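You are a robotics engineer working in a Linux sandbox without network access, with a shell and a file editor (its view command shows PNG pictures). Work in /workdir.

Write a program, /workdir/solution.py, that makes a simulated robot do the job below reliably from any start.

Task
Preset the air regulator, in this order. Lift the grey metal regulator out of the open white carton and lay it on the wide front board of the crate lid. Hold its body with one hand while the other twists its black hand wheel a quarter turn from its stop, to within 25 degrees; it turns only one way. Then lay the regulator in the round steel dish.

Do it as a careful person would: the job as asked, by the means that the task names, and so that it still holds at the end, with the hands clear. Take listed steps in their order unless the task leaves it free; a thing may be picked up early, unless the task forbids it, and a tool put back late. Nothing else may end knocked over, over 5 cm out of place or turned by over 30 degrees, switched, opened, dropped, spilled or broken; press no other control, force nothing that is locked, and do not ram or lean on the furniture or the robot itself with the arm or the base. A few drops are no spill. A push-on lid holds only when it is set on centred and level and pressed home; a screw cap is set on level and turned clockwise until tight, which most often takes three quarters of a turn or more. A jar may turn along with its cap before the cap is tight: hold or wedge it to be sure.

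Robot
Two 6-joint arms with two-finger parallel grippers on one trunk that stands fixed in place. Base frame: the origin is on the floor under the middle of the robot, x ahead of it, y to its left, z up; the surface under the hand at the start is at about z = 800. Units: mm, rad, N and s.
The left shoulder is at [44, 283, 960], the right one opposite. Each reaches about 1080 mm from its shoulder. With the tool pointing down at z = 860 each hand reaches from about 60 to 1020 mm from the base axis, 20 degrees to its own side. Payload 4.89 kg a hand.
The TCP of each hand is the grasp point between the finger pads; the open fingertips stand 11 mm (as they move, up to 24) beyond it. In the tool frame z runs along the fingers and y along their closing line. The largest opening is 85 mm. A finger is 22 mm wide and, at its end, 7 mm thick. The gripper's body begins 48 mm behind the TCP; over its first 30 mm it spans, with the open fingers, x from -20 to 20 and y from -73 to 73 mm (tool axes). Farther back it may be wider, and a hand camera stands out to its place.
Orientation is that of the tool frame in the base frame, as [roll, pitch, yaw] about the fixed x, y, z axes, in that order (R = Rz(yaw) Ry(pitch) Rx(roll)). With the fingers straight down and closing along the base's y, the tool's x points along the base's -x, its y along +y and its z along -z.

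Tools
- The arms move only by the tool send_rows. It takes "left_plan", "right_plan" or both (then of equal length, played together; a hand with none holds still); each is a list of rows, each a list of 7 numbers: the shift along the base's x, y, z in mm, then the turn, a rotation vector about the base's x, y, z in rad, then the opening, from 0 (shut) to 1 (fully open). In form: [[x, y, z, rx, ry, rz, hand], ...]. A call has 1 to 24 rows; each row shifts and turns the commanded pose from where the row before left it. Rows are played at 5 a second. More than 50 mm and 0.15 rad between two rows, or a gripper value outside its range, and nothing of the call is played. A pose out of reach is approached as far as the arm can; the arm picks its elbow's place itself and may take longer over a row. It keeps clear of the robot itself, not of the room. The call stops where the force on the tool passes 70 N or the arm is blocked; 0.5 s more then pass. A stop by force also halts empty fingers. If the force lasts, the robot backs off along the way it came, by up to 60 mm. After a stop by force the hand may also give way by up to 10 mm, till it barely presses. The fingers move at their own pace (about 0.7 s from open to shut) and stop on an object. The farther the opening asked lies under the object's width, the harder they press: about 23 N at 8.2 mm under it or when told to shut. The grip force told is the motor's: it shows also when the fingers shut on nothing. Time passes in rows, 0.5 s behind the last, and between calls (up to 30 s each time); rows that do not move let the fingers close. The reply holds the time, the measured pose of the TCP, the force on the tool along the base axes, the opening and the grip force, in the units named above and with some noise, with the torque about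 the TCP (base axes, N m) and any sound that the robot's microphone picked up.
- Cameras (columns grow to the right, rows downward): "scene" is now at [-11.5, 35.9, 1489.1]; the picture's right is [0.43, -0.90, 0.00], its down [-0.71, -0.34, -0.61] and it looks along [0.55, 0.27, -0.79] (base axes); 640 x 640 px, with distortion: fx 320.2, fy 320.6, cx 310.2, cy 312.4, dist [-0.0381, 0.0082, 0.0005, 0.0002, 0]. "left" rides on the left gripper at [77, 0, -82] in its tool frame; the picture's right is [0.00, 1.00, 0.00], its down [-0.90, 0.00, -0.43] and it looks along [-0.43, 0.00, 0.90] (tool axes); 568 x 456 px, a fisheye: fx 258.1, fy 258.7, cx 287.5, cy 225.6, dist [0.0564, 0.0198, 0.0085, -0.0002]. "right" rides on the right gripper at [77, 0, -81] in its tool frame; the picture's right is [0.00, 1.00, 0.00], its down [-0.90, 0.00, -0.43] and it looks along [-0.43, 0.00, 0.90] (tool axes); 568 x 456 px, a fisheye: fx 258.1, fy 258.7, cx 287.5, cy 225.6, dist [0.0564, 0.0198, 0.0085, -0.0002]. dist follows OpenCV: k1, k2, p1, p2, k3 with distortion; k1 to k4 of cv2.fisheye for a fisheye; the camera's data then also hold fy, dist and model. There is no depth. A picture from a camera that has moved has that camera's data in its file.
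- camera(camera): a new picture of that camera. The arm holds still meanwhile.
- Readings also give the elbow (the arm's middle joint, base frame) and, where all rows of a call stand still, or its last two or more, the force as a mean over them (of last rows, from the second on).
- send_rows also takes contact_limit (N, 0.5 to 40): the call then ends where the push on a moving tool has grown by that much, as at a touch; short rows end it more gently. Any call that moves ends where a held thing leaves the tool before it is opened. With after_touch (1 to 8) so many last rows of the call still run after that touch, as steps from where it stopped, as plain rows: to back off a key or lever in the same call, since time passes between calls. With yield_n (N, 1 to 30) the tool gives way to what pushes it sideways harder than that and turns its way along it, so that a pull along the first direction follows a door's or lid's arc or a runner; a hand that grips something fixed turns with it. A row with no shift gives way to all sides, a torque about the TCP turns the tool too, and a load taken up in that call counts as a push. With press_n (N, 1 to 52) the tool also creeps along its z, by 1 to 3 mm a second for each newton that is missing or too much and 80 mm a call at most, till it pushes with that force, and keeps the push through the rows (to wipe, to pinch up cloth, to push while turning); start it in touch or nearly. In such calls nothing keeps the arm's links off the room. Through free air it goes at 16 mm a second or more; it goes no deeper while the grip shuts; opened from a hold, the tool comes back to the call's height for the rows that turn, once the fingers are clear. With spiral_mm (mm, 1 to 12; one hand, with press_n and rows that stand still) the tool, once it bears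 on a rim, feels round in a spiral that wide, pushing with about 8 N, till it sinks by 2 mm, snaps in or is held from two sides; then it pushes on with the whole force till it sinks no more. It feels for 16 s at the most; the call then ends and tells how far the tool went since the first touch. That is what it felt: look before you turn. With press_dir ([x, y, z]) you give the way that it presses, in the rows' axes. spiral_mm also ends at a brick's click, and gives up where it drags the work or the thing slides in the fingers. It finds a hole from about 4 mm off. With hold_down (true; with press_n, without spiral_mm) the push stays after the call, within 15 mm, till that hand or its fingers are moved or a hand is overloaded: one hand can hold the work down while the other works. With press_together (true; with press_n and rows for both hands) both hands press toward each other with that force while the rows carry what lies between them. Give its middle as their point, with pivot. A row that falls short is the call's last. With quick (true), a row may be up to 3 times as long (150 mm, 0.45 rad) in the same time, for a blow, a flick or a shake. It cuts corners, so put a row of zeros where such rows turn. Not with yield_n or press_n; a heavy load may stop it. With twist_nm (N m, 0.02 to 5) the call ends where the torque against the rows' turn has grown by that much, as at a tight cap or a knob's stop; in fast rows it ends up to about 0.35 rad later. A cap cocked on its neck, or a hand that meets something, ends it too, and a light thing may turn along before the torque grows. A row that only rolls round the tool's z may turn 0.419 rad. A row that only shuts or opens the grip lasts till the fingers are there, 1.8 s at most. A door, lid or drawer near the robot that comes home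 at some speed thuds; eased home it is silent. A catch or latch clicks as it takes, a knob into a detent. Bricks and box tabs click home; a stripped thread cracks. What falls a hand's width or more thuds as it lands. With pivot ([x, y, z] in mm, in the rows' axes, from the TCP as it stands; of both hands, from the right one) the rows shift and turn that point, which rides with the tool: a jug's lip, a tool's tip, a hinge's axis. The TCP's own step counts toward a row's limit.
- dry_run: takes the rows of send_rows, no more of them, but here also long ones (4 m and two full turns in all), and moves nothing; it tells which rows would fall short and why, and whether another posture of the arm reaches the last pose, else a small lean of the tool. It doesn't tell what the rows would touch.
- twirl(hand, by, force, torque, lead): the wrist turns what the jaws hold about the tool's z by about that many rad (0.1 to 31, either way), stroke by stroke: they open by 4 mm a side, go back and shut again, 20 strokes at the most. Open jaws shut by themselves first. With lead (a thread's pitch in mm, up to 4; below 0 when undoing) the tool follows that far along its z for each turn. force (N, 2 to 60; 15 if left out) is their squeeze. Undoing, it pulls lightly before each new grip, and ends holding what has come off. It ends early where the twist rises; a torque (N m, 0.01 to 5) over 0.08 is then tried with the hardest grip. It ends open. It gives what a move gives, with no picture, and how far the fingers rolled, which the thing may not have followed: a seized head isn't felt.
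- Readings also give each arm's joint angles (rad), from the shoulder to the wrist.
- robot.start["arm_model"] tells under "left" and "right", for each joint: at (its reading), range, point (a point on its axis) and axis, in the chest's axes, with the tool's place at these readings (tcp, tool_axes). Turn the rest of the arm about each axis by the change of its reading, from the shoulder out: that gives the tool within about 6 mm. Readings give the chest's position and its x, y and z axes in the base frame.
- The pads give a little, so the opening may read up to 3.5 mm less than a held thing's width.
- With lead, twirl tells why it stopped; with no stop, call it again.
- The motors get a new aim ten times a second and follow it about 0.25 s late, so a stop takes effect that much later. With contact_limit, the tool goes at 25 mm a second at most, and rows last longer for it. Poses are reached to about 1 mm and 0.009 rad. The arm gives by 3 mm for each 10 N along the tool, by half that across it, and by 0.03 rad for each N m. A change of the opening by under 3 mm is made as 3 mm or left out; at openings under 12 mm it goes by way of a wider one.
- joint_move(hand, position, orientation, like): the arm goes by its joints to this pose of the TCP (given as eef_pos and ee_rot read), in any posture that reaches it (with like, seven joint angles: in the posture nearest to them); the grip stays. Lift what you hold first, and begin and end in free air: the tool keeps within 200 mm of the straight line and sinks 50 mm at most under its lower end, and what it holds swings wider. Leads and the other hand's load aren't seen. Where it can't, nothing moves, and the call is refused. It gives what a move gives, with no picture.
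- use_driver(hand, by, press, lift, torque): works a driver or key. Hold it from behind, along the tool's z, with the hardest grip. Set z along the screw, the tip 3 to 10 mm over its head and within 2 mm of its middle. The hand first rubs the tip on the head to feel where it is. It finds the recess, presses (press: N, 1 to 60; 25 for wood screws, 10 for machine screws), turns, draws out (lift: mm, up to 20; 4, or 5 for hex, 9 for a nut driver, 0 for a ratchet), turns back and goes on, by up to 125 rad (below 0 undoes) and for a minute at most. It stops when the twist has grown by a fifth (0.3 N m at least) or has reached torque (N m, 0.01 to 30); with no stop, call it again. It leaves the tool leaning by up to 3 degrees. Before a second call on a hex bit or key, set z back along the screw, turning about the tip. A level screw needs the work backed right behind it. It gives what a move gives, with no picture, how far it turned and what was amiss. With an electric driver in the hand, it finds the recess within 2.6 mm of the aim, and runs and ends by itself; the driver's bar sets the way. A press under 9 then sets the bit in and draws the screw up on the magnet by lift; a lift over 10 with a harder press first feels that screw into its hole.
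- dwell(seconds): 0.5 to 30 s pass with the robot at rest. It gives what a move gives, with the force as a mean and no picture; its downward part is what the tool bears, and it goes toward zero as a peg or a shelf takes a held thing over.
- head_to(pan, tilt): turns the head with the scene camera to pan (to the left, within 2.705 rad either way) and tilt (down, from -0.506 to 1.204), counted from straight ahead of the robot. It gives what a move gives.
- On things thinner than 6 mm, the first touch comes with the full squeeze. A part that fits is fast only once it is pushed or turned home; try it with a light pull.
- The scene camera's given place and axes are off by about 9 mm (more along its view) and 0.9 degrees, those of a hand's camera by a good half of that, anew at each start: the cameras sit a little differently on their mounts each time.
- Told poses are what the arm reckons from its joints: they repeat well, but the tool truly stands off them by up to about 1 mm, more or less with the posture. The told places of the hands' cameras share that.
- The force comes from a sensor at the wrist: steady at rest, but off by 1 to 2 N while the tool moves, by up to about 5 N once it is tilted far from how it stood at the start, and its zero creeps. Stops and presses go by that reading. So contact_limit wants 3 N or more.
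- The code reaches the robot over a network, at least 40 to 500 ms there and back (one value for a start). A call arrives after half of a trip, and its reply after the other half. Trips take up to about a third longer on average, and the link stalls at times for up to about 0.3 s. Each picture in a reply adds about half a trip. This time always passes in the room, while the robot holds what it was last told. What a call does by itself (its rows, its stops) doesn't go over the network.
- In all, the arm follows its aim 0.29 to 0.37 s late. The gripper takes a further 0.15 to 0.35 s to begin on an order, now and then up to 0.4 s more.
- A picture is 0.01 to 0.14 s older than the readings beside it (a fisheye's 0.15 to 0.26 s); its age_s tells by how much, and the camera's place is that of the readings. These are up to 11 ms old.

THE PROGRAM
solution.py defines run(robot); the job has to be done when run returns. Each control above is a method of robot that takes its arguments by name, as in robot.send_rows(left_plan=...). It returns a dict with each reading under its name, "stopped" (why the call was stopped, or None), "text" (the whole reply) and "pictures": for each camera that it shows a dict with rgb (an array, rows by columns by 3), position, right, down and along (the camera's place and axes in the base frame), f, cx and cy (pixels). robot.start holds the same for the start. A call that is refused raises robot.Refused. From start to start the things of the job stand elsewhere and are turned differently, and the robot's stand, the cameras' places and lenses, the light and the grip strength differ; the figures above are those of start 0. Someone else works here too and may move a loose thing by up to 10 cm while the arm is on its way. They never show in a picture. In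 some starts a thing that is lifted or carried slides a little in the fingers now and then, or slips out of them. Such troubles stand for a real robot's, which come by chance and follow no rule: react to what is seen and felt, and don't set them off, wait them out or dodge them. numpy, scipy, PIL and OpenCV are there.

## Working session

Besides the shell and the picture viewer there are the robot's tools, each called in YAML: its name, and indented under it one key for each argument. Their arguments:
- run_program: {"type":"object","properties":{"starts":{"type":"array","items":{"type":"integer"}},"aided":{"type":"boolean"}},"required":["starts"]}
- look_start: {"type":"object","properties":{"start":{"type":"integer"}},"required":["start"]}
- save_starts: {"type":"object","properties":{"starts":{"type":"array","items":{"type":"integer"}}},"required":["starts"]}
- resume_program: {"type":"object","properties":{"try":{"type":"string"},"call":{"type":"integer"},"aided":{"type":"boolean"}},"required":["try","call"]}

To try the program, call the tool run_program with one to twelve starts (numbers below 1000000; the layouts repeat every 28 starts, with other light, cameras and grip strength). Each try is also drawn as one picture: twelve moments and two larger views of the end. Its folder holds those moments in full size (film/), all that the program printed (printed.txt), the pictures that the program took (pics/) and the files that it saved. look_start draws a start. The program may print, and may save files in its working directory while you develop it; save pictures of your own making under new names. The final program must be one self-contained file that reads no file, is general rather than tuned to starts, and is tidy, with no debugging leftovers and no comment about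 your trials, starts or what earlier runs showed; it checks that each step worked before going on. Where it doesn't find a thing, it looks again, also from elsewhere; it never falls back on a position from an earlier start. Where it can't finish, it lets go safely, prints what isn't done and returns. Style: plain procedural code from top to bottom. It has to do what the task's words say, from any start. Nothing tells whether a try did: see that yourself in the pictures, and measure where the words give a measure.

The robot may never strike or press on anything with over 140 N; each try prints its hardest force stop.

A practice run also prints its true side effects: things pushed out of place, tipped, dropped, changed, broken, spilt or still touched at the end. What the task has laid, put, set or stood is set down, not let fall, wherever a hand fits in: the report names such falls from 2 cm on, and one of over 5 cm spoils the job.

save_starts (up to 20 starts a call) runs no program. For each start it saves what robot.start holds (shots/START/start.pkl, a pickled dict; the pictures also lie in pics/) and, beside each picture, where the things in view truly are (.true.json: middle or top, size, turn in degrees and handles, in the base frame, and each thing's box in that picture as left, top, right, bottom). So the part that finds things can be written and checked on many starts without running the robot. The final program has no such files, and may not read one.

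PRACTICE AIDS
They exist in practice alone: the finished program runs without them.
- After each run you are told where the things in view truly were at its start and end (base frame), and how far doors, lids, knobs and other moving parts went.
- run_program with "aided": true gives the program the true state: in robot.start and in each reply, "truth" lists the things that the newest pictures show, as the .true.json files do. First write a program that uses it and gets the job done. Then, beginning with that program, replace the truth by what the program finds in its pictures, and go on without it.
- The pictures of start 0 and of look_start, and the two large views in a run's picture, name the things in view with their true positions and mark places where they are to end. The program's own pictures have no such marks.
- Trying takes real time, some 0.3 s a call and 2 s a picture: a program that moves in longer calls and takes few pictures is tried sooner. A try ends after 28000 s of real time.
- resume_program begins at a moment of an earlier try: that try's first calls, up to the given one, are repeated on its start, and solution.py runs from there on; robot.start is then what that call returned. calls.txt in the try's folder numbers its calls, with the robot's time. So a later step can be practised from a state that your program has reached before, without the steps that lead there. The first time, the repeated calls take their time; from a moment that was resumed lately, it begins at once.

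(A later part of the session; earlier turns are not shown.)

```bash
cd /workdir; ls runs/027_start24 | head; head -c 9000 runs/027_start24/calls.txt; cat runs/027_start24/printed.txt; ls runs/027_start24/pics | wc -l
```

```text
calls.txt
film
film.png
pics
printed.txt
solution.py
1 1.5 s send_rows
2 2.6 s dwell
3 2.8 s camera
4 5.0 s send_rows
5 6.1 s dwell
6 6.2 s camera
7 8.7 s send_rows
8 9.8 s dwell
9 9.9 s camera
10 12.3 s send_rows
11 13.4 s dwell
12 13.5 s camera
13 18.4 s send_rows
14 22.0 s send_rows
15 23.1 s dwell
16 23.2 s camera
17 27.4 s send_rows
18 28.5 s dwell
19 28.6 s camera
20 30.6 s send_rows
21 31.7 s dwell
22 31.9 s camera
23 33.1 s send_rows
24 36.1 s send_rows
25 38.1 s send_rows
26 40.4 s send_rows
27 44.1 s send_rows
28 45.2 s dwell
29 45.4 s camera
30 46.6 s send_rows
31 48.6 s send_rows
32 50.8 s send_rows
33 51.9 s dwell
34 53.3 s send_rows
35 54.8 s send_rows
36 56.3 s send_rows
37 57.4 s dwell
38 57.6 s camera
39 59.2 s send_rows
40 60.3 s dwell
41 60.4 s camera
42 61.6 s send_rows
43 65.3 s send_rows
44 67.2 s send_rows
45 69.7 s send_rows
46 70.9 s dwell
47 71.0 s camera
48 74.1 s send_rows
49 76.0 s send_rows
50 78.0 s send_rows
51 80.0 s send_rows
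52 81.3 s send_rows
53 83.3 s send_rows
54 85.2 s send_rows
55 87.1 s send_rows
56 88.5 s send_rows
57 90.4 s send_rows
58 91.7 s send_rows
59 93.7 s send_rows
60 95.2 s send_rows
61 96.2 s send_rows
62 98.1 s send_rows
63 99.6 s send_rows
64 102.0 s send_rows
65 103.7 s send_rows
66 105.3 s send_rows
67 106.2 s send_rows
68 107.7 s send_rows
69 108.8 s dwell
70 109.0 s camera
71 110.6 s send_rows
72 111.7 s dwell
73 111.8 s camera
74 113.1 s send_rows
75 116.6 s send_rows
76 118.7 s send_rows
77 120.3 s send_rows
78 121.6 s send_rows
79 123.1 s send_rows
80 125.2 s send_rows
81 126.4 s dwell
82 126.5 s camera
83 129.2 s send_rows
84 130.4 s dwell
85 130.5 s camera
86 133.9 s send_rows
87 135.1 s dwell
88 135.2 s camera
89 137.8 s send_rows
90 139.0 s dwell
91 139.1 s camera
92 142.4 s send_rows
93 143.6 s dwell
94 143.7 s camera
95 146.3 s send_rows
96 147.4 s dwell
97 147.6 s camera
98 150.3 s send_rows
99 151.4 s dwell
100 151.6 s camera
101 155.1 s send_rows
102 156.2 s dwell
103 156.3 s camera
104 159.0 s send_rows
105 160.1 s dwell
106 160.2 s camera
107 163.6 s send_rows
108 164.8 s dwell
109 164.9 s camera
110 167.5 s dwell
111 173.0 s send_rows
112 174.6 s send_rows
113 175.9 s send_rows
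114 177.4 s send_rows
115 178.9 s send_rows
116 180.1 s dwell
117 180.2 s camera
118 184.5 s send_rows
119 185.6 s dwell
120 185.7 s camera
121 186.9 s send_rows
122 189.7 s send_rows
123 191.6 s send_rows
124 193.6 s send_rows
125 195.1 s send_rows
126 196.2 s dwell
127 196.3 s camera
128 198.9 s send_rows
129 200.1 s dwell
130 200.2 s camera
131 203.6 s send_rows
132 204.8 s dwell
133 204.9 s camera
134 207.4 s send_rows
135 208.6 s dwell
136 208.7 s camera
137 211.9 s send_rows
138 213.0 s dwell
139 213.1 s camera
140 215.7 s send_rows
141 216.8 s dwell
142 217.0 s camera
143 219.6 s send_rows
144 220.7 s dwell
145 220.9 s camera
146 224.2 s send_rows
147 225.3 s dwell
148 225.4 s camera
149 228.2 s send_rows
150 229.3 s dwell
151 229.4 s camera
152 232.6 s send_rows
153 233.7 s dwell
154 233.9 s camera
155 236.3 s dwell
156 241.8 s send_rows
157 243.0 s send_rows
158 244.8 s send_rows
159 246.3 s send_rows
160 247.9 s send_rows
161 249.0 s dwell
162 249.1 s camera
163 253.5 s send_rows
164 254.6 s dwell
165 254.7 s camera
166 256.0 s send_rows
167 258.7 s send_rows
168 261.0 s send_rows
169 262.9 s send_rows
170 264.7 s send_rows
171 265.8 s dwell
172 265.9 s camera
173 268.5 s send_rows
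174 269.6 s dwell
175 269.8 s camera
176 272.9 s send_rows
177 274.1 s dwell
178 274.2 s camera
179 276.9 s send_rows
180 278.0 s dwell
181 278.1 s camera
182 281.6 s send_rows
183 282.7 s dwell
184 282.8 s camera
185 285.4 s send_rows
186 286.7 s dwell
187 286.9 s camera
188 289.5 s send_rows
189 290.6 s dwell
190 290.7 s camera
191 294.1 s send_rows
192 295.2 s dwell
193 295.3 s camera
194 298.1 s send_rows
195 299.2 s dwell
196 299.3 s camera
197 302.6 s send_rows
198 303.7 s dwell
199 303.9 s camera
200 306.4 s dwell
201 311.9 s send_rows
202 313.2 s send_rows
203 314.9 s send_rows
204 316.4 s send_rows
205 318.0 s send_rows
206 319.1 s dwell
207 319.2 s camera
208 323.6 s send_rows
209 324.7 s dwell
210 324.8 s camera
211 326.0 s send_rows
212 328.8 s send_rows
213 330.7 s send_rows
214 332.6 s send_rows
215 334.2 s send_rows
216 335.3 s dwell
217 335.4 s camera
218 338.1 s send_rows
219 339.3 s dwell
220 339.4 s camera
221 342.6 s send_rows
222 343.7 s dwell
223 343.9 s camera
224 346.6 s send_rows
225 347.7 s dwell
226 347.8 s camera
227 351.0 s send_rows
228 352.1 s dwell
229 352.2 s camera
230 354.8 s send_rows
231 355.9 s dwell
232 356.1 s camera
233 358.7 s send_rows
234 359.9 s dwell
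235 360.0 s camera
236 363.2 s send_rows
237 364.3 s dwell
238 364.4 s camera
239 367.2 s send_rows
240 368.3 s dwell
241 368.5 s camera
242 371.8 s send_rows
243 373.0 s dwell
244 373.1 s camera
245 375.6 s dwell
246 381.1 s send_rows
247 382.4 s send_rows
248 383.7 s send_rows
249 385.2 s send_rows
250 386.8 s send_rows
251 387.9 s dwell
252 388.0 s camera
253 392.2 s send_rows
254 393.4 s dwell
255 393.5 s camera
256 394.7 s send_rows
257 397.5 s send_rows
258 399.6 s send_rows
259 401.6 s send_rows
260 403.3 s send_rows
261 404.4 s dwell
262 404.6 s camera
263 407.2 s send_rows
264 408.3 s dwell
265 408.4 s camera
266 411.8 s send_rows
267 412.9 s dwell
268 413.1 s camera
269 415.9 s send_rows
270 417.0 s dwell
271 417.1 s camera
272 420.2 s send_rows
273 421.4 s dwell
274 421.5 s camera
275 423.8 s send_rows
276 424.9 s dwell
277 425.0 s camera
278 427.8 s send_rows
279 428.9 s dwell
280 429.0 s camera
281 432.5 s send_rows
282 433.6 s dwell
283 433.8 s camera
284 436.4 s send_rows
285 437.7 s dwell
286 437.9 s camera
287 441.3 s send_rows
288 442.4 s dwell
289 442.6 s camera
290 445.0 s dwell
291 450.5 s send_rows
292 451.8 s send_rows
293 453.3 s send_rows
294 454.9 s send_rows
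295 456.4 s send_rows
296 457.5 s dwell
297 457.6 s camera
298 461.7 s send_rows
299 462.8 s dwell
300 462.9 s camera
301 464.1 s send_rows
302 466.8 s send_rows
303 469.0 s send_rows
304 470.9 s send_rows
305 472.6 s send_rows
306 473.7 s dwell
307 473.9 s camera
308 476.5 s send_rows
309 477.6 s dwell
310 477.7 s camera
311 480.9 s send_rows
312 482.0 s dwell
313 482.2 s camera
314 484.8 s send_rows
315 485.9 s dwell
316 486.0 s camera
317 489.1 s send_rows
318 490.3 s dwell
319 490.4 s camera
320 492.9 s send_rows
321 494.1 s dwell
322 494.2 s camera
323 496.8 s send_rows
324 498.0 s dwell
325 498.1 s camera
326 501.5 s send_rows
327 502.6 s dwell
328 502.8 s camera
329 505.4 s send_rows
330 506.5 s dwell
331 506.6 s camera
332 510.0 s send_rows
333 511.1 s dwell
334 511.2 s camera
335 513.7 s dwell
336 519.2 s send_rows
337 520.5 s send_rows
338 522.4 s send_rows
339 524.0 s send_rows
340 525.5 s send_rows
341 526.6 s dwell
342 526.7 s camera
343 530.8 s send_rows
344 531.9 s dwell
345 532.1 s camera
346 533.3 s send_rows
347 536.0 s send_rows
348 538.0 s send_rows
349 539.9 s send_rows
350 541.6 s send_rows
351 542.8 s dwell
352 542.9 s camera
353 545.6 s send_rows
354 546.7 s dwell
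355 546.8 s camera
356 550.2 s send_rows
357 551.3 s dwell
358 551.4 s camera
359 554.1 s send_rows
360 555.3 s dwell
361 555.4 s camera
362 558.8 s send_rows
363 559.9 s dwell
364 560.0 s camera
365 562.6 s send_rows
366 563.8 s dwell
367 563.9 s camera
368 566.5 s send_rows
369 567.6 s dwell
370 567.7 s camera
371 571.1 s send_rows
372 572.3 s dwell
373 572.4 s camera
374 574.9 s send_rows
375 576.0 s dwell
376 576.1 s camera
377 579.5 s send_rows
378 580.6 s dwell
379 580.8 s camera
380 583.3 s dwell
381 588.8 s send_rows
382 590.0 s send_rows
383 591.3 s send_rows
384 592.9 s send_rows
385 594.4 s send_rows
386 595.5 s dwell
387 595.6 s camera
388 599.6 s send_rows
389 600.7 s dwell
390 600.9 s camera
391 602.1 s send_rows
392 604.8 s send_rows
393 607.2 s send_rows
394 609.1 s send_rows
395 610.6 s send_rows
396 611.8 s dwell
397 611.9 s camera
398 614.5 s send_rows
399 615.6 s dwell
400 615.7 s camera
401 619.1 s send_rows
402 620.2 s dwell
403 620.4 s camera
404 623.0 s send_rows
405 624.1 s dwell
406 624.2 s camera
407 627.4 s send_rows
408 628.5 s dwell
409 628.7 s camera
410 631.1 s send_rows
411 632.2 s dwell
412 632.3 s camera
413 635.0 s send_rows
414 636.1 s dwell
415 636.2 s camera
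416 639.5 s send_rows
417 640.6 s dwell
418 640.7 s camera
419 643.5 s send_rows
420 644.7 s dwell
421 644.8 s camera
422 648.0 s send_rows
423 649.1 s dwell
424 649.3 s camera
425 651.9 s dwell
426 657.4 s send_rows
427 658.6 s send_rows
428 660.0 s send_rows
429 661.5 s send_rows
430 663.0 s send_rows
431 664.2 s dwell
432 664.3 s camera
433 668.3 s send_rows
434 669.4 s dwell
435 669.5 s camera
436 670.7 s send_rows
437 673.5 s send_rows
438 675.6 s send_rows
439 677.6 s send_rows
440 679.1 s send_rows
441 680.2 s dwell
442 680.3 s camera
443 682.9 s send_rows
444 684.0 s dwell
445 684.2 s camera
446 687.5 s send_rows
447 688.6 s dwell
448 688.8 s camera
449 691.4 s send_rows
450 692.5 s dwell
451 692.7 s camera
452 695.9 s send_rows
453 697.0 s dwell
454 697.2 s camera
455 699.6 s send_rows
456 Not done: the regulator is not in the dish
388
```

```bash
cd /workdir; cat dev/p2_motion.py
```

```text
# ---------------------------------------------------------------- moving the arms

HANDS = ("left", "right")
SIDE = {"left": 1, "right": -1}
WRIST_BEHIND_TCP = 242.0
WRIST_LINK = 100.0
ARM_OFFSET = 134.0      # of the wrist, sideways from the arm's upright axis
FULL_STRETCH = 811.0    # upper arm and forearm, a little short of straight

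# What is known so far: the newest readings; each hand's commanded pose and opening, its camera's
# mount and tint; the board, the dish, and where the regulator lay in the carton.
state = {}


def remember(reply):
    state["now"] = reply
    return reply


def tool_pose(hand):
    now = state["now"]
    return pose(now[hand + "_eef_pos"], Rotation.from_euler("xyz", now[hand + "_ee_rot"]).as_matrix())


def width(hand):
    return state["now"][hand + "_width"]


def pointing_down(camera_heading):
    """Fingers straight down, with the hand's camera standing out in this compass direction."""
    return turn(Z, camera_heading) @ turn(X, 180)


def stretch(hand, T):
    """The distance that upper arm and forearm must span for this tool pose."""
    wrist = apply(T, -WRIST_BEHIND_TCP * Z) - state["shoulder"][hand]
    swing = math.atan2(wrist[1], wrist[0])
    swing += SIDE[hand] * math.asin(min(1.0, ARM_OFFSET / math.hypot(*wrist[:2])))
    hinge = np.array([-math.sin(swing), math.cos(swing), 0])
    span = wrist - WRIST_LINK * unit(np.cross(T[:3, 2], hinge))
    return np.linalg.norm(span - hinge * (span @ hinge))


def leaned(hand, T, about=None):
    """The pose, leaned toward the shoulder by as little as brings it within reach."""
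    about = pose(T[:3, 3] if about is None else about)
    axis = np.cross(T[:3, 3] - state["shoulder"][hand], Z)
    for degrees in np.arange(0, 45, 0.25):
        result = about @ turn(axis, degrees) @ inverse(about) @ T
        if stretch(hand, result) < FULL_STRETCH:
            break
    return result


def raised(T, height):
    return pose(height * Z) @ T


def move(robot, hand, *way, opening=None, step=40.0, **limits):
    """Go through the poses in straight lines. True if the last one was reached without a stop."""
    if opening is not None:
        state["opening"][hand] = opening
    rows, here = [], state["aim"][hand]
    for goal in way:
        shift = goal[:3, 3] - here[:3, 3]
        spin = Rotation.from_matrix(goal[:3, :3] @ here[:3, :3].T).as_rotvec()
        count = max(1, math.ceil(np.linalg.norm(shift) / step), math.ceil(np.linalg.norm(spin) / 0.12))
        rows += [[*(shift / count).tolist(), *(spin / count).tolist(), state["opening"][hand] / 85]] * count
        here = goal
    for first in range(0, len(rows), 24):
        reply = remember(robot.send_rows(**{hand + "_plan": rows[first:first + 24]}, **limits))
        if reply["stopped"]:
            break
    distance, angle = apart(tool_pose(hand), here)
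    reached = not reply["stopped"] and distance < 6 and angle < 3
    state["aim"][hand] = here if reached else tool_pose(hand)
    return reached


def travel(robot, hand, goal, clear_z, **options):
    """Rise to the height `clear_z`, cross over and come down to the goal.

    The wrist turns the way round that never points the camera away from the robot, where its
    last joint ends.
    """
    start, way = state["aim"][hand], []
    if start[2, 3] < clear_z - 1:
        way.append(leaned(hand, raised(start, clear_z - start[2, 3])))
    over = leaned(hand, raised(goal, max(0.0, clear_z - goal[2, 3])))
    if abs(heading(goal) - heading(start)) > 120:
        middle = ((way[0] if way else start)[:3, 3] + over[:3, 3]) / 2
        way.append(leaned(hand, pose(middle) @ pointing_down((heading(goal) + heading(start)) / 2)))
    way += [over, goal] if goal[2, 3] < clear_z - 1 else [goal]
    return move(robot, hand, *way, **options)


def set_fingers(robot, hand, opening):
    """Open or shut the fingers (mm) and give the width at which they came to rest."""
    move(robot, hand, state["aim"][hand], opening=opening)
    return width(hand)


def withdraw(robot, hand, distance=70.0):
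    """Draw the hand straight back along its fingers."""
    return move(robot, hand, leaned(hand, state["aim"][hand] @ pose(-distance * Z)), step=20)


def park(robot, hand, beside=0.0):
    """Take the hand up and out to its own side, clear of the other hand's work at y = `beside`."""
    y = SIDE[hand] * max(330.0, SIDE[hand] * beside + 320.0)
    return travel(robot, hand, pose((480, y, 1040)) @ pointing_down(180 - 90 * SIDE[hand]), 1000, opening=85)


def look(robot, hand):
    remember(robot.dwell(seconds=0.5))
    picture = robot.camera(camera=hand)["pictures"][hand]
    if hand not in state["tint"]:
        state["tint"][hand] = wood_tint(picture)
    return make_view(picture, state["mount"][hand], state["tint"][hand], tool_pose(hand), width(hand))


def look_at(robot, hand, place):
    """Hold the hand high over the place (x, y), its camera on the outer side, and take a picture."""
    point = np.array([*place, BOARD_Z + BLOCK])
    T = pose(point) @ pointing_down(180 - 90 * SIDE[hand]) @ pose((-35, 0, -190))
    travel(robot, hand, leaned(hand, T, about=point), 960, opening=85)
    return look(robot, hand)


# ---------------------------------------------------------------- finding things

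REGULATOR_SCORE = 0.5   # the least scores at which a fit counts as found
DISH_SCORE = 0.62
# Heights and slopes at which to look for the regulator's axis: lying flat, or propped on something.
LIES = (BOARD_Z + 21, 0), (BOARD_Z + 52, 14), (BOARD_Z + 38, 7)


def survey(robot):
    """Calibrate both hand cameras and find the front board and the dish. True if all is found."""
    support = {hand: 0.0 for hand in HANDS}
    for x, y, z in ((500, 220, 1080), (420, 180, 1000), (560, 420, 1080), (440, 480, 1040)):
        for hand in HANDS:
            travel(robot, hand, pose((x, SIDE[hand] * y, z)) @ pointing_down(180), 1000, opening=85)
            view = look(robot, hand)
            correction, fit = find_mount(view)
            if fit > support[hand]:
                support[hand] = fit
                state["mount"][hand] = state["mount"][hand] @ correction
                view["camera"] = view["camera"] @ correction
            state["board"] = state["board"] or find_board(view)
            if state["board"]:
                see_dish(view)
        if state["dish"] is not None and min(support.values()) > 0.78:
            break
    return state["dish"] is not None and min(support.values()) > 0.6


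def see_dish(view):
    """Note where the dish stands, if this picture shows it."""
    rim, score = fit_dish(view, state["board"], state["dish"])
    if score > DISH_SCORE:
        state["dish"] = rim
    return score > DISH_SCORE


def over_board(T):
    return abs(T[0, 3] - state["board"]) < BOARD_DEPTH / 2 + 10


def see_regulator(view, expected=None):
    """The regulator's pose in this picture, or None."""
    def scored(start, spread, wheel_must_show):
        T, support = fit_regulator(view, start, spread)
        return T, support * looks_like_regulator(view, T, wheel_must_show)

    def flat(T):
        """One picture tells height poorly, so try T lying flat on the board or the carton's floor."""
        eye, rest = view["camera"][:3, 3], (BOARD_Z if over_board(T) else CARTON_Z) + BLOCK
        place = eye + (T[:3, 3] - eye) * (eye[2] - rest) / (eye[2] - T[2, 3])
        return scored(pose(place) @ turn(Z, heading(T)), (6, 6, 0.01, 0.01, 0.01, 4), False)

    def best(fits):
        return max(fits, key=lambda fit: fit[1], default=(None, 0.0))

    fits = [] if expected is None else [scored(expected, (6, 6, 4, 4, 3, 5), False), flat(expected)]
    for height, slope in LIES:
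        if best(fits)[1] < REGULATOR_SCORE + 0.1:
            guesses = regulator_guesses(view, state["board"], height, slope)
            fits += [scored(guess, (10, 10, 8, 8, 8, 8), True) for guess in guesses]
    T, score = best(fits)
    as_expected = expected is not None and apart(T, expected)[0] < 8
    if score < (REGULATOR_SCORE - 0.12 if as_expected else REGULATOR_SCORE):
        return None
    level, level_score = flat(T)
    return level if level_score > 0.82 * score else T


def find_regulator(robot, hand, places, expected=None):
    """Look at one place after the other until the regulator is seen from nearly straight above."""
    for place in places:
        T = see_regulator(look_at(robot, hand, place), expected)
        if T is not None and math.dist(T[:2, 3], place) > 70:
            T = see_regulator(look_at(robot, hand, T[:2, 3]), T)
        if T is not None:
            return T
    return None


def around(T, radius=120.0):
    return [T[:2, 3] + radius * np.array(step) for step in ((0, 0), (0, -1), (0, 1), (1, 0), (-1, 0))]


# ---------------------------------------------------------------- grasping and setting down

# Grasps on the block: the tool in the regulator's frame, the opening before, the width to be felt.
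# DEEP and HOLDING pass beside the ports. SHALLOW stays over the ports and over what lies around;
# NARROW also fits between the carton's walls; ENDS needs no room at the sides at all.
DEEP = dict(tool=pose((1, 0, 13)), opening=72, width=2 * BLOCK)
HOLDING = dict(tool=pose((1, 0, 13)) @ turn(Y, -10), opening=72, width=2 * BLOCK)
SHALLOW = dict(tool=pose((-8, 0, 31)), opening=72, width=2 * BLOCK)
NARROW = dict(tool=pose((-8, -1.5, 31)), opening=59.5, width=2 * BLOCK)
ENDS = dict(tool=pose((BLOCK_X, 0, 40)) @ turn(Z, 90), opening=59.5, width=49)

ATTEMPTS = 15           # at carrying the regulator, which may slip out of the fingers
CLUTTER_Z = LID_Z + 73  # the carton's edge and the highest loose parts
HANG = 78.0             # room to leave under the TCP, should the regulator slide down to the fingertips


def in_carton(regulator):
    bed = state["bed"]
    return not over_board(regulator) if bed is None else level_distance(regulator, bed) < 40


def usual_grasp(regulator):
    if in_carton(regulator):
        return NARROW
    off_dish = level_distance(regulator, state["dish"]) > DISH_RADIUS + 50
    return DEEP if over_board(regulator) and off_dish else SHALLOW


def tool_for(regulator, grasp):
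    """The tool's pose for the grasp: not rolled far, its camera not pointing away from the robot."""
    roll = math.degrees(math.atan2(regulator[2, 1], regulator[2, 2]))
    upright = regulator @ turn(X, np.clip((roll + 45) % 90 - 45, -20, 20) - roll)
    T = upright @ grasp["tool"] @ pointing_down(0)
    return T if 65 < heading(T) <= 245 else T @ turn(Z, 180)


def hover_over(robot, hand, regulator, grasp):
    """Hold the fingers just over the regulator and aim anew. Gives its pose, or None if it has gone."""
    clear_z = CLUTTER_Z + HANG + 10
    for _ in range(4):
        goal = tool_for(regulator, grasp)
        over = leaned(hand, raised(goal, regulator[2, 3] + 80 - goal[2, 3]))
        if not travel(robot, hand, over, clear_z, opening=grasp["opening"]):
            return None
        seen = see_regulator(look(robot, hand), regulator)
        if seen is None or apart(seen, regulator)[0] > 25:
            return None
        if level_distance(seen, regulator) < 5 and apart(seen, regulator)[1] < 8:
            return seen
        regulator, clear_z = seen, 0.0
    return None


def descend(robot, hand, regulator, grasp):
    """Feel the way down round the block, stepping aside where a fingertip lands on something."""
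    goal = tool_for(regulator, grasp)
    height = tool_pose(hand)[2, 3] - goal[2, 3] - 3
    for _ in range(4):
        move(robot, hand, leaned(hand, raised(goal, height)))
        untouched = np.array(state["now"][hand + "_torque"])
        way = [leaned(hand, raised(goal, h)) for h in (height / 2, 0)]
        if move(robot, hand, *way, step=5, contact_limit=6) or apart(tool_pose(hand), way[-1])[0] < 4:
            return True
        tool = tool_pose(hand)
        touching_side = -np.sign((state["now"][hand + "_torque"] - untouched) @ tool[:3, 0])
        on_block = tool[2, 3] - fingertip(grasp["opening"]) < regulator[2, 3] + BLOCK + 5
        goal = goal @ pose(touching_side * (2.5 if on_block else -2.5) * Y)
        height = tool[2, 3] - goal[2, 3] + 10
    return False


def grip(robot, hand, regulator, grasp):
    """Shut the hand on the block. Gives the regulator's pose in the tool frame, or None."""
    regulator = hover_over(robot, hand, regulator, grasp)
    if regulator is None:
        return None
    if not descend(robot, hand, regulator, grasp) or abs(set_fingers(robot, hand, 0) - grasp["width"]) > 3.5:
        set_fingers(robot, hand, grasp["opening"])
        withdraw(robot, hand)
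        return None
    if grasp is NARROW:
        state["bed"] = regulator
    held = inverse(tool_pose(hand)) @ regulator
    face = held[:3, abs(held[1, :3]).argmax()]
    squared = pose(axes=Rotation.from_rotvec(np.cross(face * np.sign(face[1]), Y)).as_matrix())
    middle = apply(held, BLOCK_X * X)
    return pose(middle * [1, 0, 1]) @ squared @ pose(-middle) @ held


def take_regulator(robot, hand, places, expected=None):
    """Find the regulator and grip it, by the block's ends if the usual grasp fails where it lies.

    Gives its pose in the tool frame and the grasp, or None twice.
    """
    failed_at = None
    for _ in range(6):
        regulator = find_regulator(robot, hand, places, expected)
        if regulator is None:
            break
        stuck = failed_at is not None and level_distance(failed_at, regulator) < 12
        grasp = ENDS if stuck else usual_grasp(regulator)
        held = grip(robot, hand, regulator, grasp)
        if held is not None:
            return held, grasp
        failed_at, expected = None if stuck else regulator, regulator
        places = [regulator[:2, 3], *places]
    return None, None


def holding(hand):
    return state["opening"][hand] == 0 and width(hand) > 44


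def carry(robot, hand, held, goal, top):
    """Take the regulator over the goal, just clear of things as high as `top`. True if it is still held."""
    if not holding(hand):
        return False
    start, over = state["aim"][hand], goal @ inverse(held)
    rise = top + HANG - start[2, 3]
    lift = [leaned(hand, raised(start, share * rise)) for share in (0.15, 0.45, 1)]
    if rise > 3 and not move(robot, hand, *lift, step=15):
        return False
    over[2, 3] = top + HANG
    return travel(robot, hand, leaned(hand, over), 0.0, step=30) and holding(hand)


def check_hold(view, held):
    """Where the regulator now sits in the fingers (tool frame): it may have slid or tipped."""
    closing = abs(held[1, :3])
    spread = np.r_[8 - 7 * closing, 0.5 + 9.5 * closing]
    best, best_score = held, 0.35
    for tip, aside, down in itertools.product((0, 12, -12, 24, -24), (0, 10, -10), (0, 8, 16, 24, -8)):
        start = view["tool"] @ pose((aside, 0, down)) @ turn(Y, tip) @ held
        T, support = fit_regulator(view, start, spread)
        score = support - (apart(T, view["tool"] @ held)[1] / 70) ** 2
        if score > best_score:
            best, best_score = inverse(view["tool"]) @ T, score
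        if best_score > 0.66:
            break
    return best


def set_down(robot, hand, held, goal):
    """Lower the regulator to the goal until it is borne, let go and draw back. False if it is not."""
    goal = goal @ inverse(held)
    high = min(40.0, state["aim"][hand][2, 3] - goal[2, 3])
    move(robot, hand, leaned(hand, raised(goal, high)), step=20)
    for height, step in ((12, 5), (-12, 2)):
        lower = leaned(hand, raised(goal, height))
        if holding(hand) and not move(robot, hand, lower, step=step, contact_limit=4):
            remember(robot.dwell(seconds=0.5))
            if not holding(hand) or tool_pose(hand)[2, 3] > goal[2, 3] + 11:
                return False
            release(robot, hand)
            return True
    return False


def release(robot, hand):
    set_fingers(robot, hand, max(width(hand), 2 * BLOCK) + 8)
    withdraw(robot, hand)


def let_go(robot, hand):
    """Open the hand without dropping anything: what it still holds is lowered to rest first."""
    remember(robot.dwell(seconds=1.0))
    if state["opening"][hand] == 0 and width(hand) > 4:
        here = state["aim"][hand]
        move(robot, hand, raised(here, min(0.0, LID_Z + 20 - here[2, 3])), step=3, contact_limit=4)
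    release(robot, hand)


# ---------------------------------------------------------------- the three steps

QUARTER = 92.0          # degrees for the fingers to roll: the wheel lags them a little
STROKE = 31.0           # degrees in one grip


def work_spot():
    """The regulator's pose in the middle of the board, wheel to the right, well off the dish."""
    dish_y = state["dish"][1, 3]
    y = max(90.0, dish_y + 300) if dish_y < 90 else min(90.0, dish_y - 260)
    return pose((state["board"], y, BOARD_Z + BLOCK)) @ turn(Z, 270)


def lay_on_board(robot, places, spot):
    """Fetch the regulator with the left hand and lay it at the spot. True once it is set down there."""
    for _ in range(ATTEMPTS):
        held, grasp = take_regulator(robot, "left", places)
        if held is None:
            return False
        regulator, bed = tool_pose("left") @ held, state["bed"]
        places = [regulator[:2, 3], *places]
        if grasp is ENDS and bed is not None and in_carton(regulator) and regulator[2, 3] < bed[2, 3] + 5:
            # It lies against a wall: put it back in the middle, where the firmer grasp fits.
            if carry(robot, "left", held, bed, CARTON_Z) and set_down(robot, "left", held, bed):
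                continue
        else:
            for top in (BOARD_Z if grasp is DEEP else CLUTTER_Z, BOARD_Z, BOARD_Z):
                if not carry(robot, "left", held, spot, top):
                    break
                held = check_hold(look(robot, "left"), held)
                if set_down(robot, "left", held, spot):
                    return True
        let_go(robot, "left")
        places = around(tool_pose("left")) + places
    return False


def wheel_grasp(regulator, roll, back=0.0):
    """The tool across the wheel's rim, leaning away from the body and rolled about the wheel's axis."""
    return (regulator @ pose(WHEEL_X * X) @ turn(-X, roll) @ turn(Y, 20)
            @ pose((11 + back) * Z) @ pointing_down(0))


def wheel_roll(regulator):
    """The right hand's roll about the wheel's axis, clockwise as seen from the wheel's end."""
    fingers = inverse(regulator)[:3, :3] @ tool_pose("right")[:3, 1]
    return math.degrees(math.atan2(fingers[2], -fingers[1]))


def roll_to(robot, regulator, roll, **limits):
    arc = np.linspace(wheel_roll(regulator), roll, 7)[1:]
    return move(robot, "right", *[wheel_grasp(regulator, a) for a in arc], **limits)


def on_wheel():
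    return abs(width("right") - 2 * WHEEL_RADIUS) < 4


def reach_wheel(robot, regulator):
    """Put the right hand's open fingers round the wheel. Gives the regulator's pose, or None."""
    if not travel(robot, "right", wheel_grasp(regulator, 0, 49), regulator[2, 3] + 130, opening=54):
        return None
    seen, support = fit_regulator(look(robot, "right"), regulator, (4, 3, 1.5, 0.1, 0.5, 0.3))
    if support < 0.35 or apart(seen, regulator)[0] > 10:
        return None
    sag = BOARD_Z + BLOCK - apply(seen, WHEEL_X * X)[2]     # lying on a port, it tips onto its wheel
    regulator = raised(seen, max(0.0, sag))
    way = wheel_grasp(regulator, 0, 46), wheel_grasp(regulator, 0)
    return regulator if move(robot, "right", *way, step=5, contact_limit=6) else None


def twist_wheel(robot, regulator, turned):
    """Turn the wheel on to a quarter turn, in short strokes that keep the fingers off the board.

    A wheel that resists from the outset is at its stop and is tried the other way. Gives the
    angle reached.
    """
    sense = -1 if turned < 0 else 1
    for _ in range(8):
        stroke = sense * min(STROKE, QUARTER - abs(turned))
        if abs(stroke) < 4 or not roll_to(robot, regulator, -stroke / 2):
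            break
        set_fingers(robot, "right", 0)
        if not on_wheel() or not holding("left"):
            break
        before = wheel_roll(regulator)
        free = roll_to(robot, regulator, stroke / 2, twist_nm=0.45)
        if not on_wheel():
            break
        turned += wheel_roll(regulator) - before
        set_fingers(robot, "right", 54)
        if not free and abs(turned) < 20:
            sense, turned = -sense, 0.0
    set_fingers(robot, "right", 54)
    roll_to(robot, regulator, 0)
    return turned


def preset_wheel(robot, spot):
    """Hold the body on the board with the left hand and turn the wheel with the right.

    Gives the regulator's pose once the wheel stands at a quarter turn, else None.
    """
    turned = 0.0
    for _ in range(8):
        regulator = find_regulator(robot, "left", around(spot), spot)
        if regulator is None:
            return None
        if level_distance(regulator, spot) > 60 or abs(heading(regulator) - heading(spot)) > 25:
            if not lay_on_board(robot, around(regulator), spot):
                return None
            continue
        held = grip(robot, "left", regulator, HOLDING)
        if held is None:
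            continue
        regulator = tool_pose("left") @ held
        reached = reach_wheel(robot, regulator)
        if reached is not None:
            turned = twist_wheel(robot, reached, turned)
        withdraw(robot, "right")
        park(robot, "right", regulator[1, 3])
        release(robot, "left")
        if abs(abs(turned) - QUARTER) < 8:
            return regulator
    return None


def resting_in_dish():
    """The regulator is longer than the dish: its block lies on the floor, its stem on the rim."""
    return state["dish"] @ turn(Z, 270) @ pose(3 * X) @ turn(Y, -3.5)


def bring_to_dish(robot, hand, held, grasp):
    """Carry the regulator over the dish, wherever that now stands, and set it down in it."""
    goal = resting_in_dish()
    away = (tool_pose(hand)[:3, 3] - goal[:3, 3]) * [1, 1, 0]
    if grasp is DEEP and np.linalg.norm(away) > 220:
        if not carry(robot, hand, held, pose(200 * unit(away)) @ goal, BOARD_Z):
            return False
    misses = 0
    for _ in range(10):
        goal = resting_in_dish()
        goal[:2, 3] = around(goal)[misses % 5]
        if not carry(robot, hand, held, goal, goal[2, 3] if grasp is DEEP else CLUTTER_Z):
            return False
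        view = look(robot, hand)
        held = check_hold(view, held)
        cover_load(view, view["tool"] @ held)
        misses = 0 if see_dish(view) else misses + 1
        if misses == 0 and level_distance(goal, resting_in_dish()) < 8:
            if set_down(robot, hand, held, resting_in_dish()):
                return True
    return False


def seen_in_dish(robot, hand):
    for place in around(state["dish"]):
        view = look_at(robot, hand, place)
        seen = see_regulator(view, resting_in_dish()) if see_dish(view) else None
        if seen is not None:
            return apart(seen, resting_in_dish())[0] < 25
    return False


def lay_in_dish(robot, regulator):
    """Lay the regulator in the dish with the hand that reaches both best. True once it is seen there."""
    both = regulator, state["dish"]
    hand = min(HANDS, key=lambda h: max(math.dist(T[:3, 3], state["shoulder"][h]) for T in both))
    other = HANDS[1 - HANDS.index(hand)]
    park(robot, other, SIDE[other] * max(SIDE[other] * T[1, 3] for T in both))
    places = around(regulator)
    for _ in range(ATTEMPTS):
        held, grasp = take_regulator(robot, hand, places, regulator)
        if held is None:
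            return False
        if not bring_to_dish(robot, hand, held, grasp):
            let_go(robot, hand)
        elif seen_in_dish(robot, hand):
            return True
        regulator, places = resting_in_dish(), around(tool_pose(hand)) + places
    return False


def do_job(robot):
    """Gives None, or the part of the job that is not done."""
    if not survey(robot):
        return "the fingers, the board or the dish could not be made out, so no step is done"
    spot = work_spot()
    park(robot, "right", spot[1, 3])
    places = [(state["board"] + behind, y) for behind in (430, 220, 0) for y in (200, 100, 300, 0, 400)]
    if not lay_on_board(robot, places, spot):
        return "the regulator is not on the board, its wheel is not turned and it is not in the dish"
    regulator = preset_wheel(robot, spot)
    if regulator is None:
        return "the wheel is not at a quarter turn and the regulator is not in the dish"
    if not lay_in_dish(robot, regulator):
        return "the regulator is not in the dish"
    return None


def run(robot):
    remember(robot.start)
    chest = np.array(robot.start["chest position"], float)
    state.update(board=None, dish=None, bed=None, tint={},
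                 shoulder={hand: chest + robot.start["arm_model"][hand]["point"][0] for hand in HANDS},
                 aim={hand: tool_pose(hand) for hand in HANDS},
                 opening={hand: 85 for hand in HANDS},
                 mount={hand: np.eye(4) for hand in HANDS})
    try:
        undone = do_job(robot)
    except robot.Refused as refusal:
        undone = f"the job is unfinished, as a call was refused ({refusal})"
    for hand in HANDS:
        if state["opening"][hand] == 0:
            let_go(robot, hand)
    print("Not done: " + undone if undone else "Done: the regulator is preset and lies in the dish.")
```

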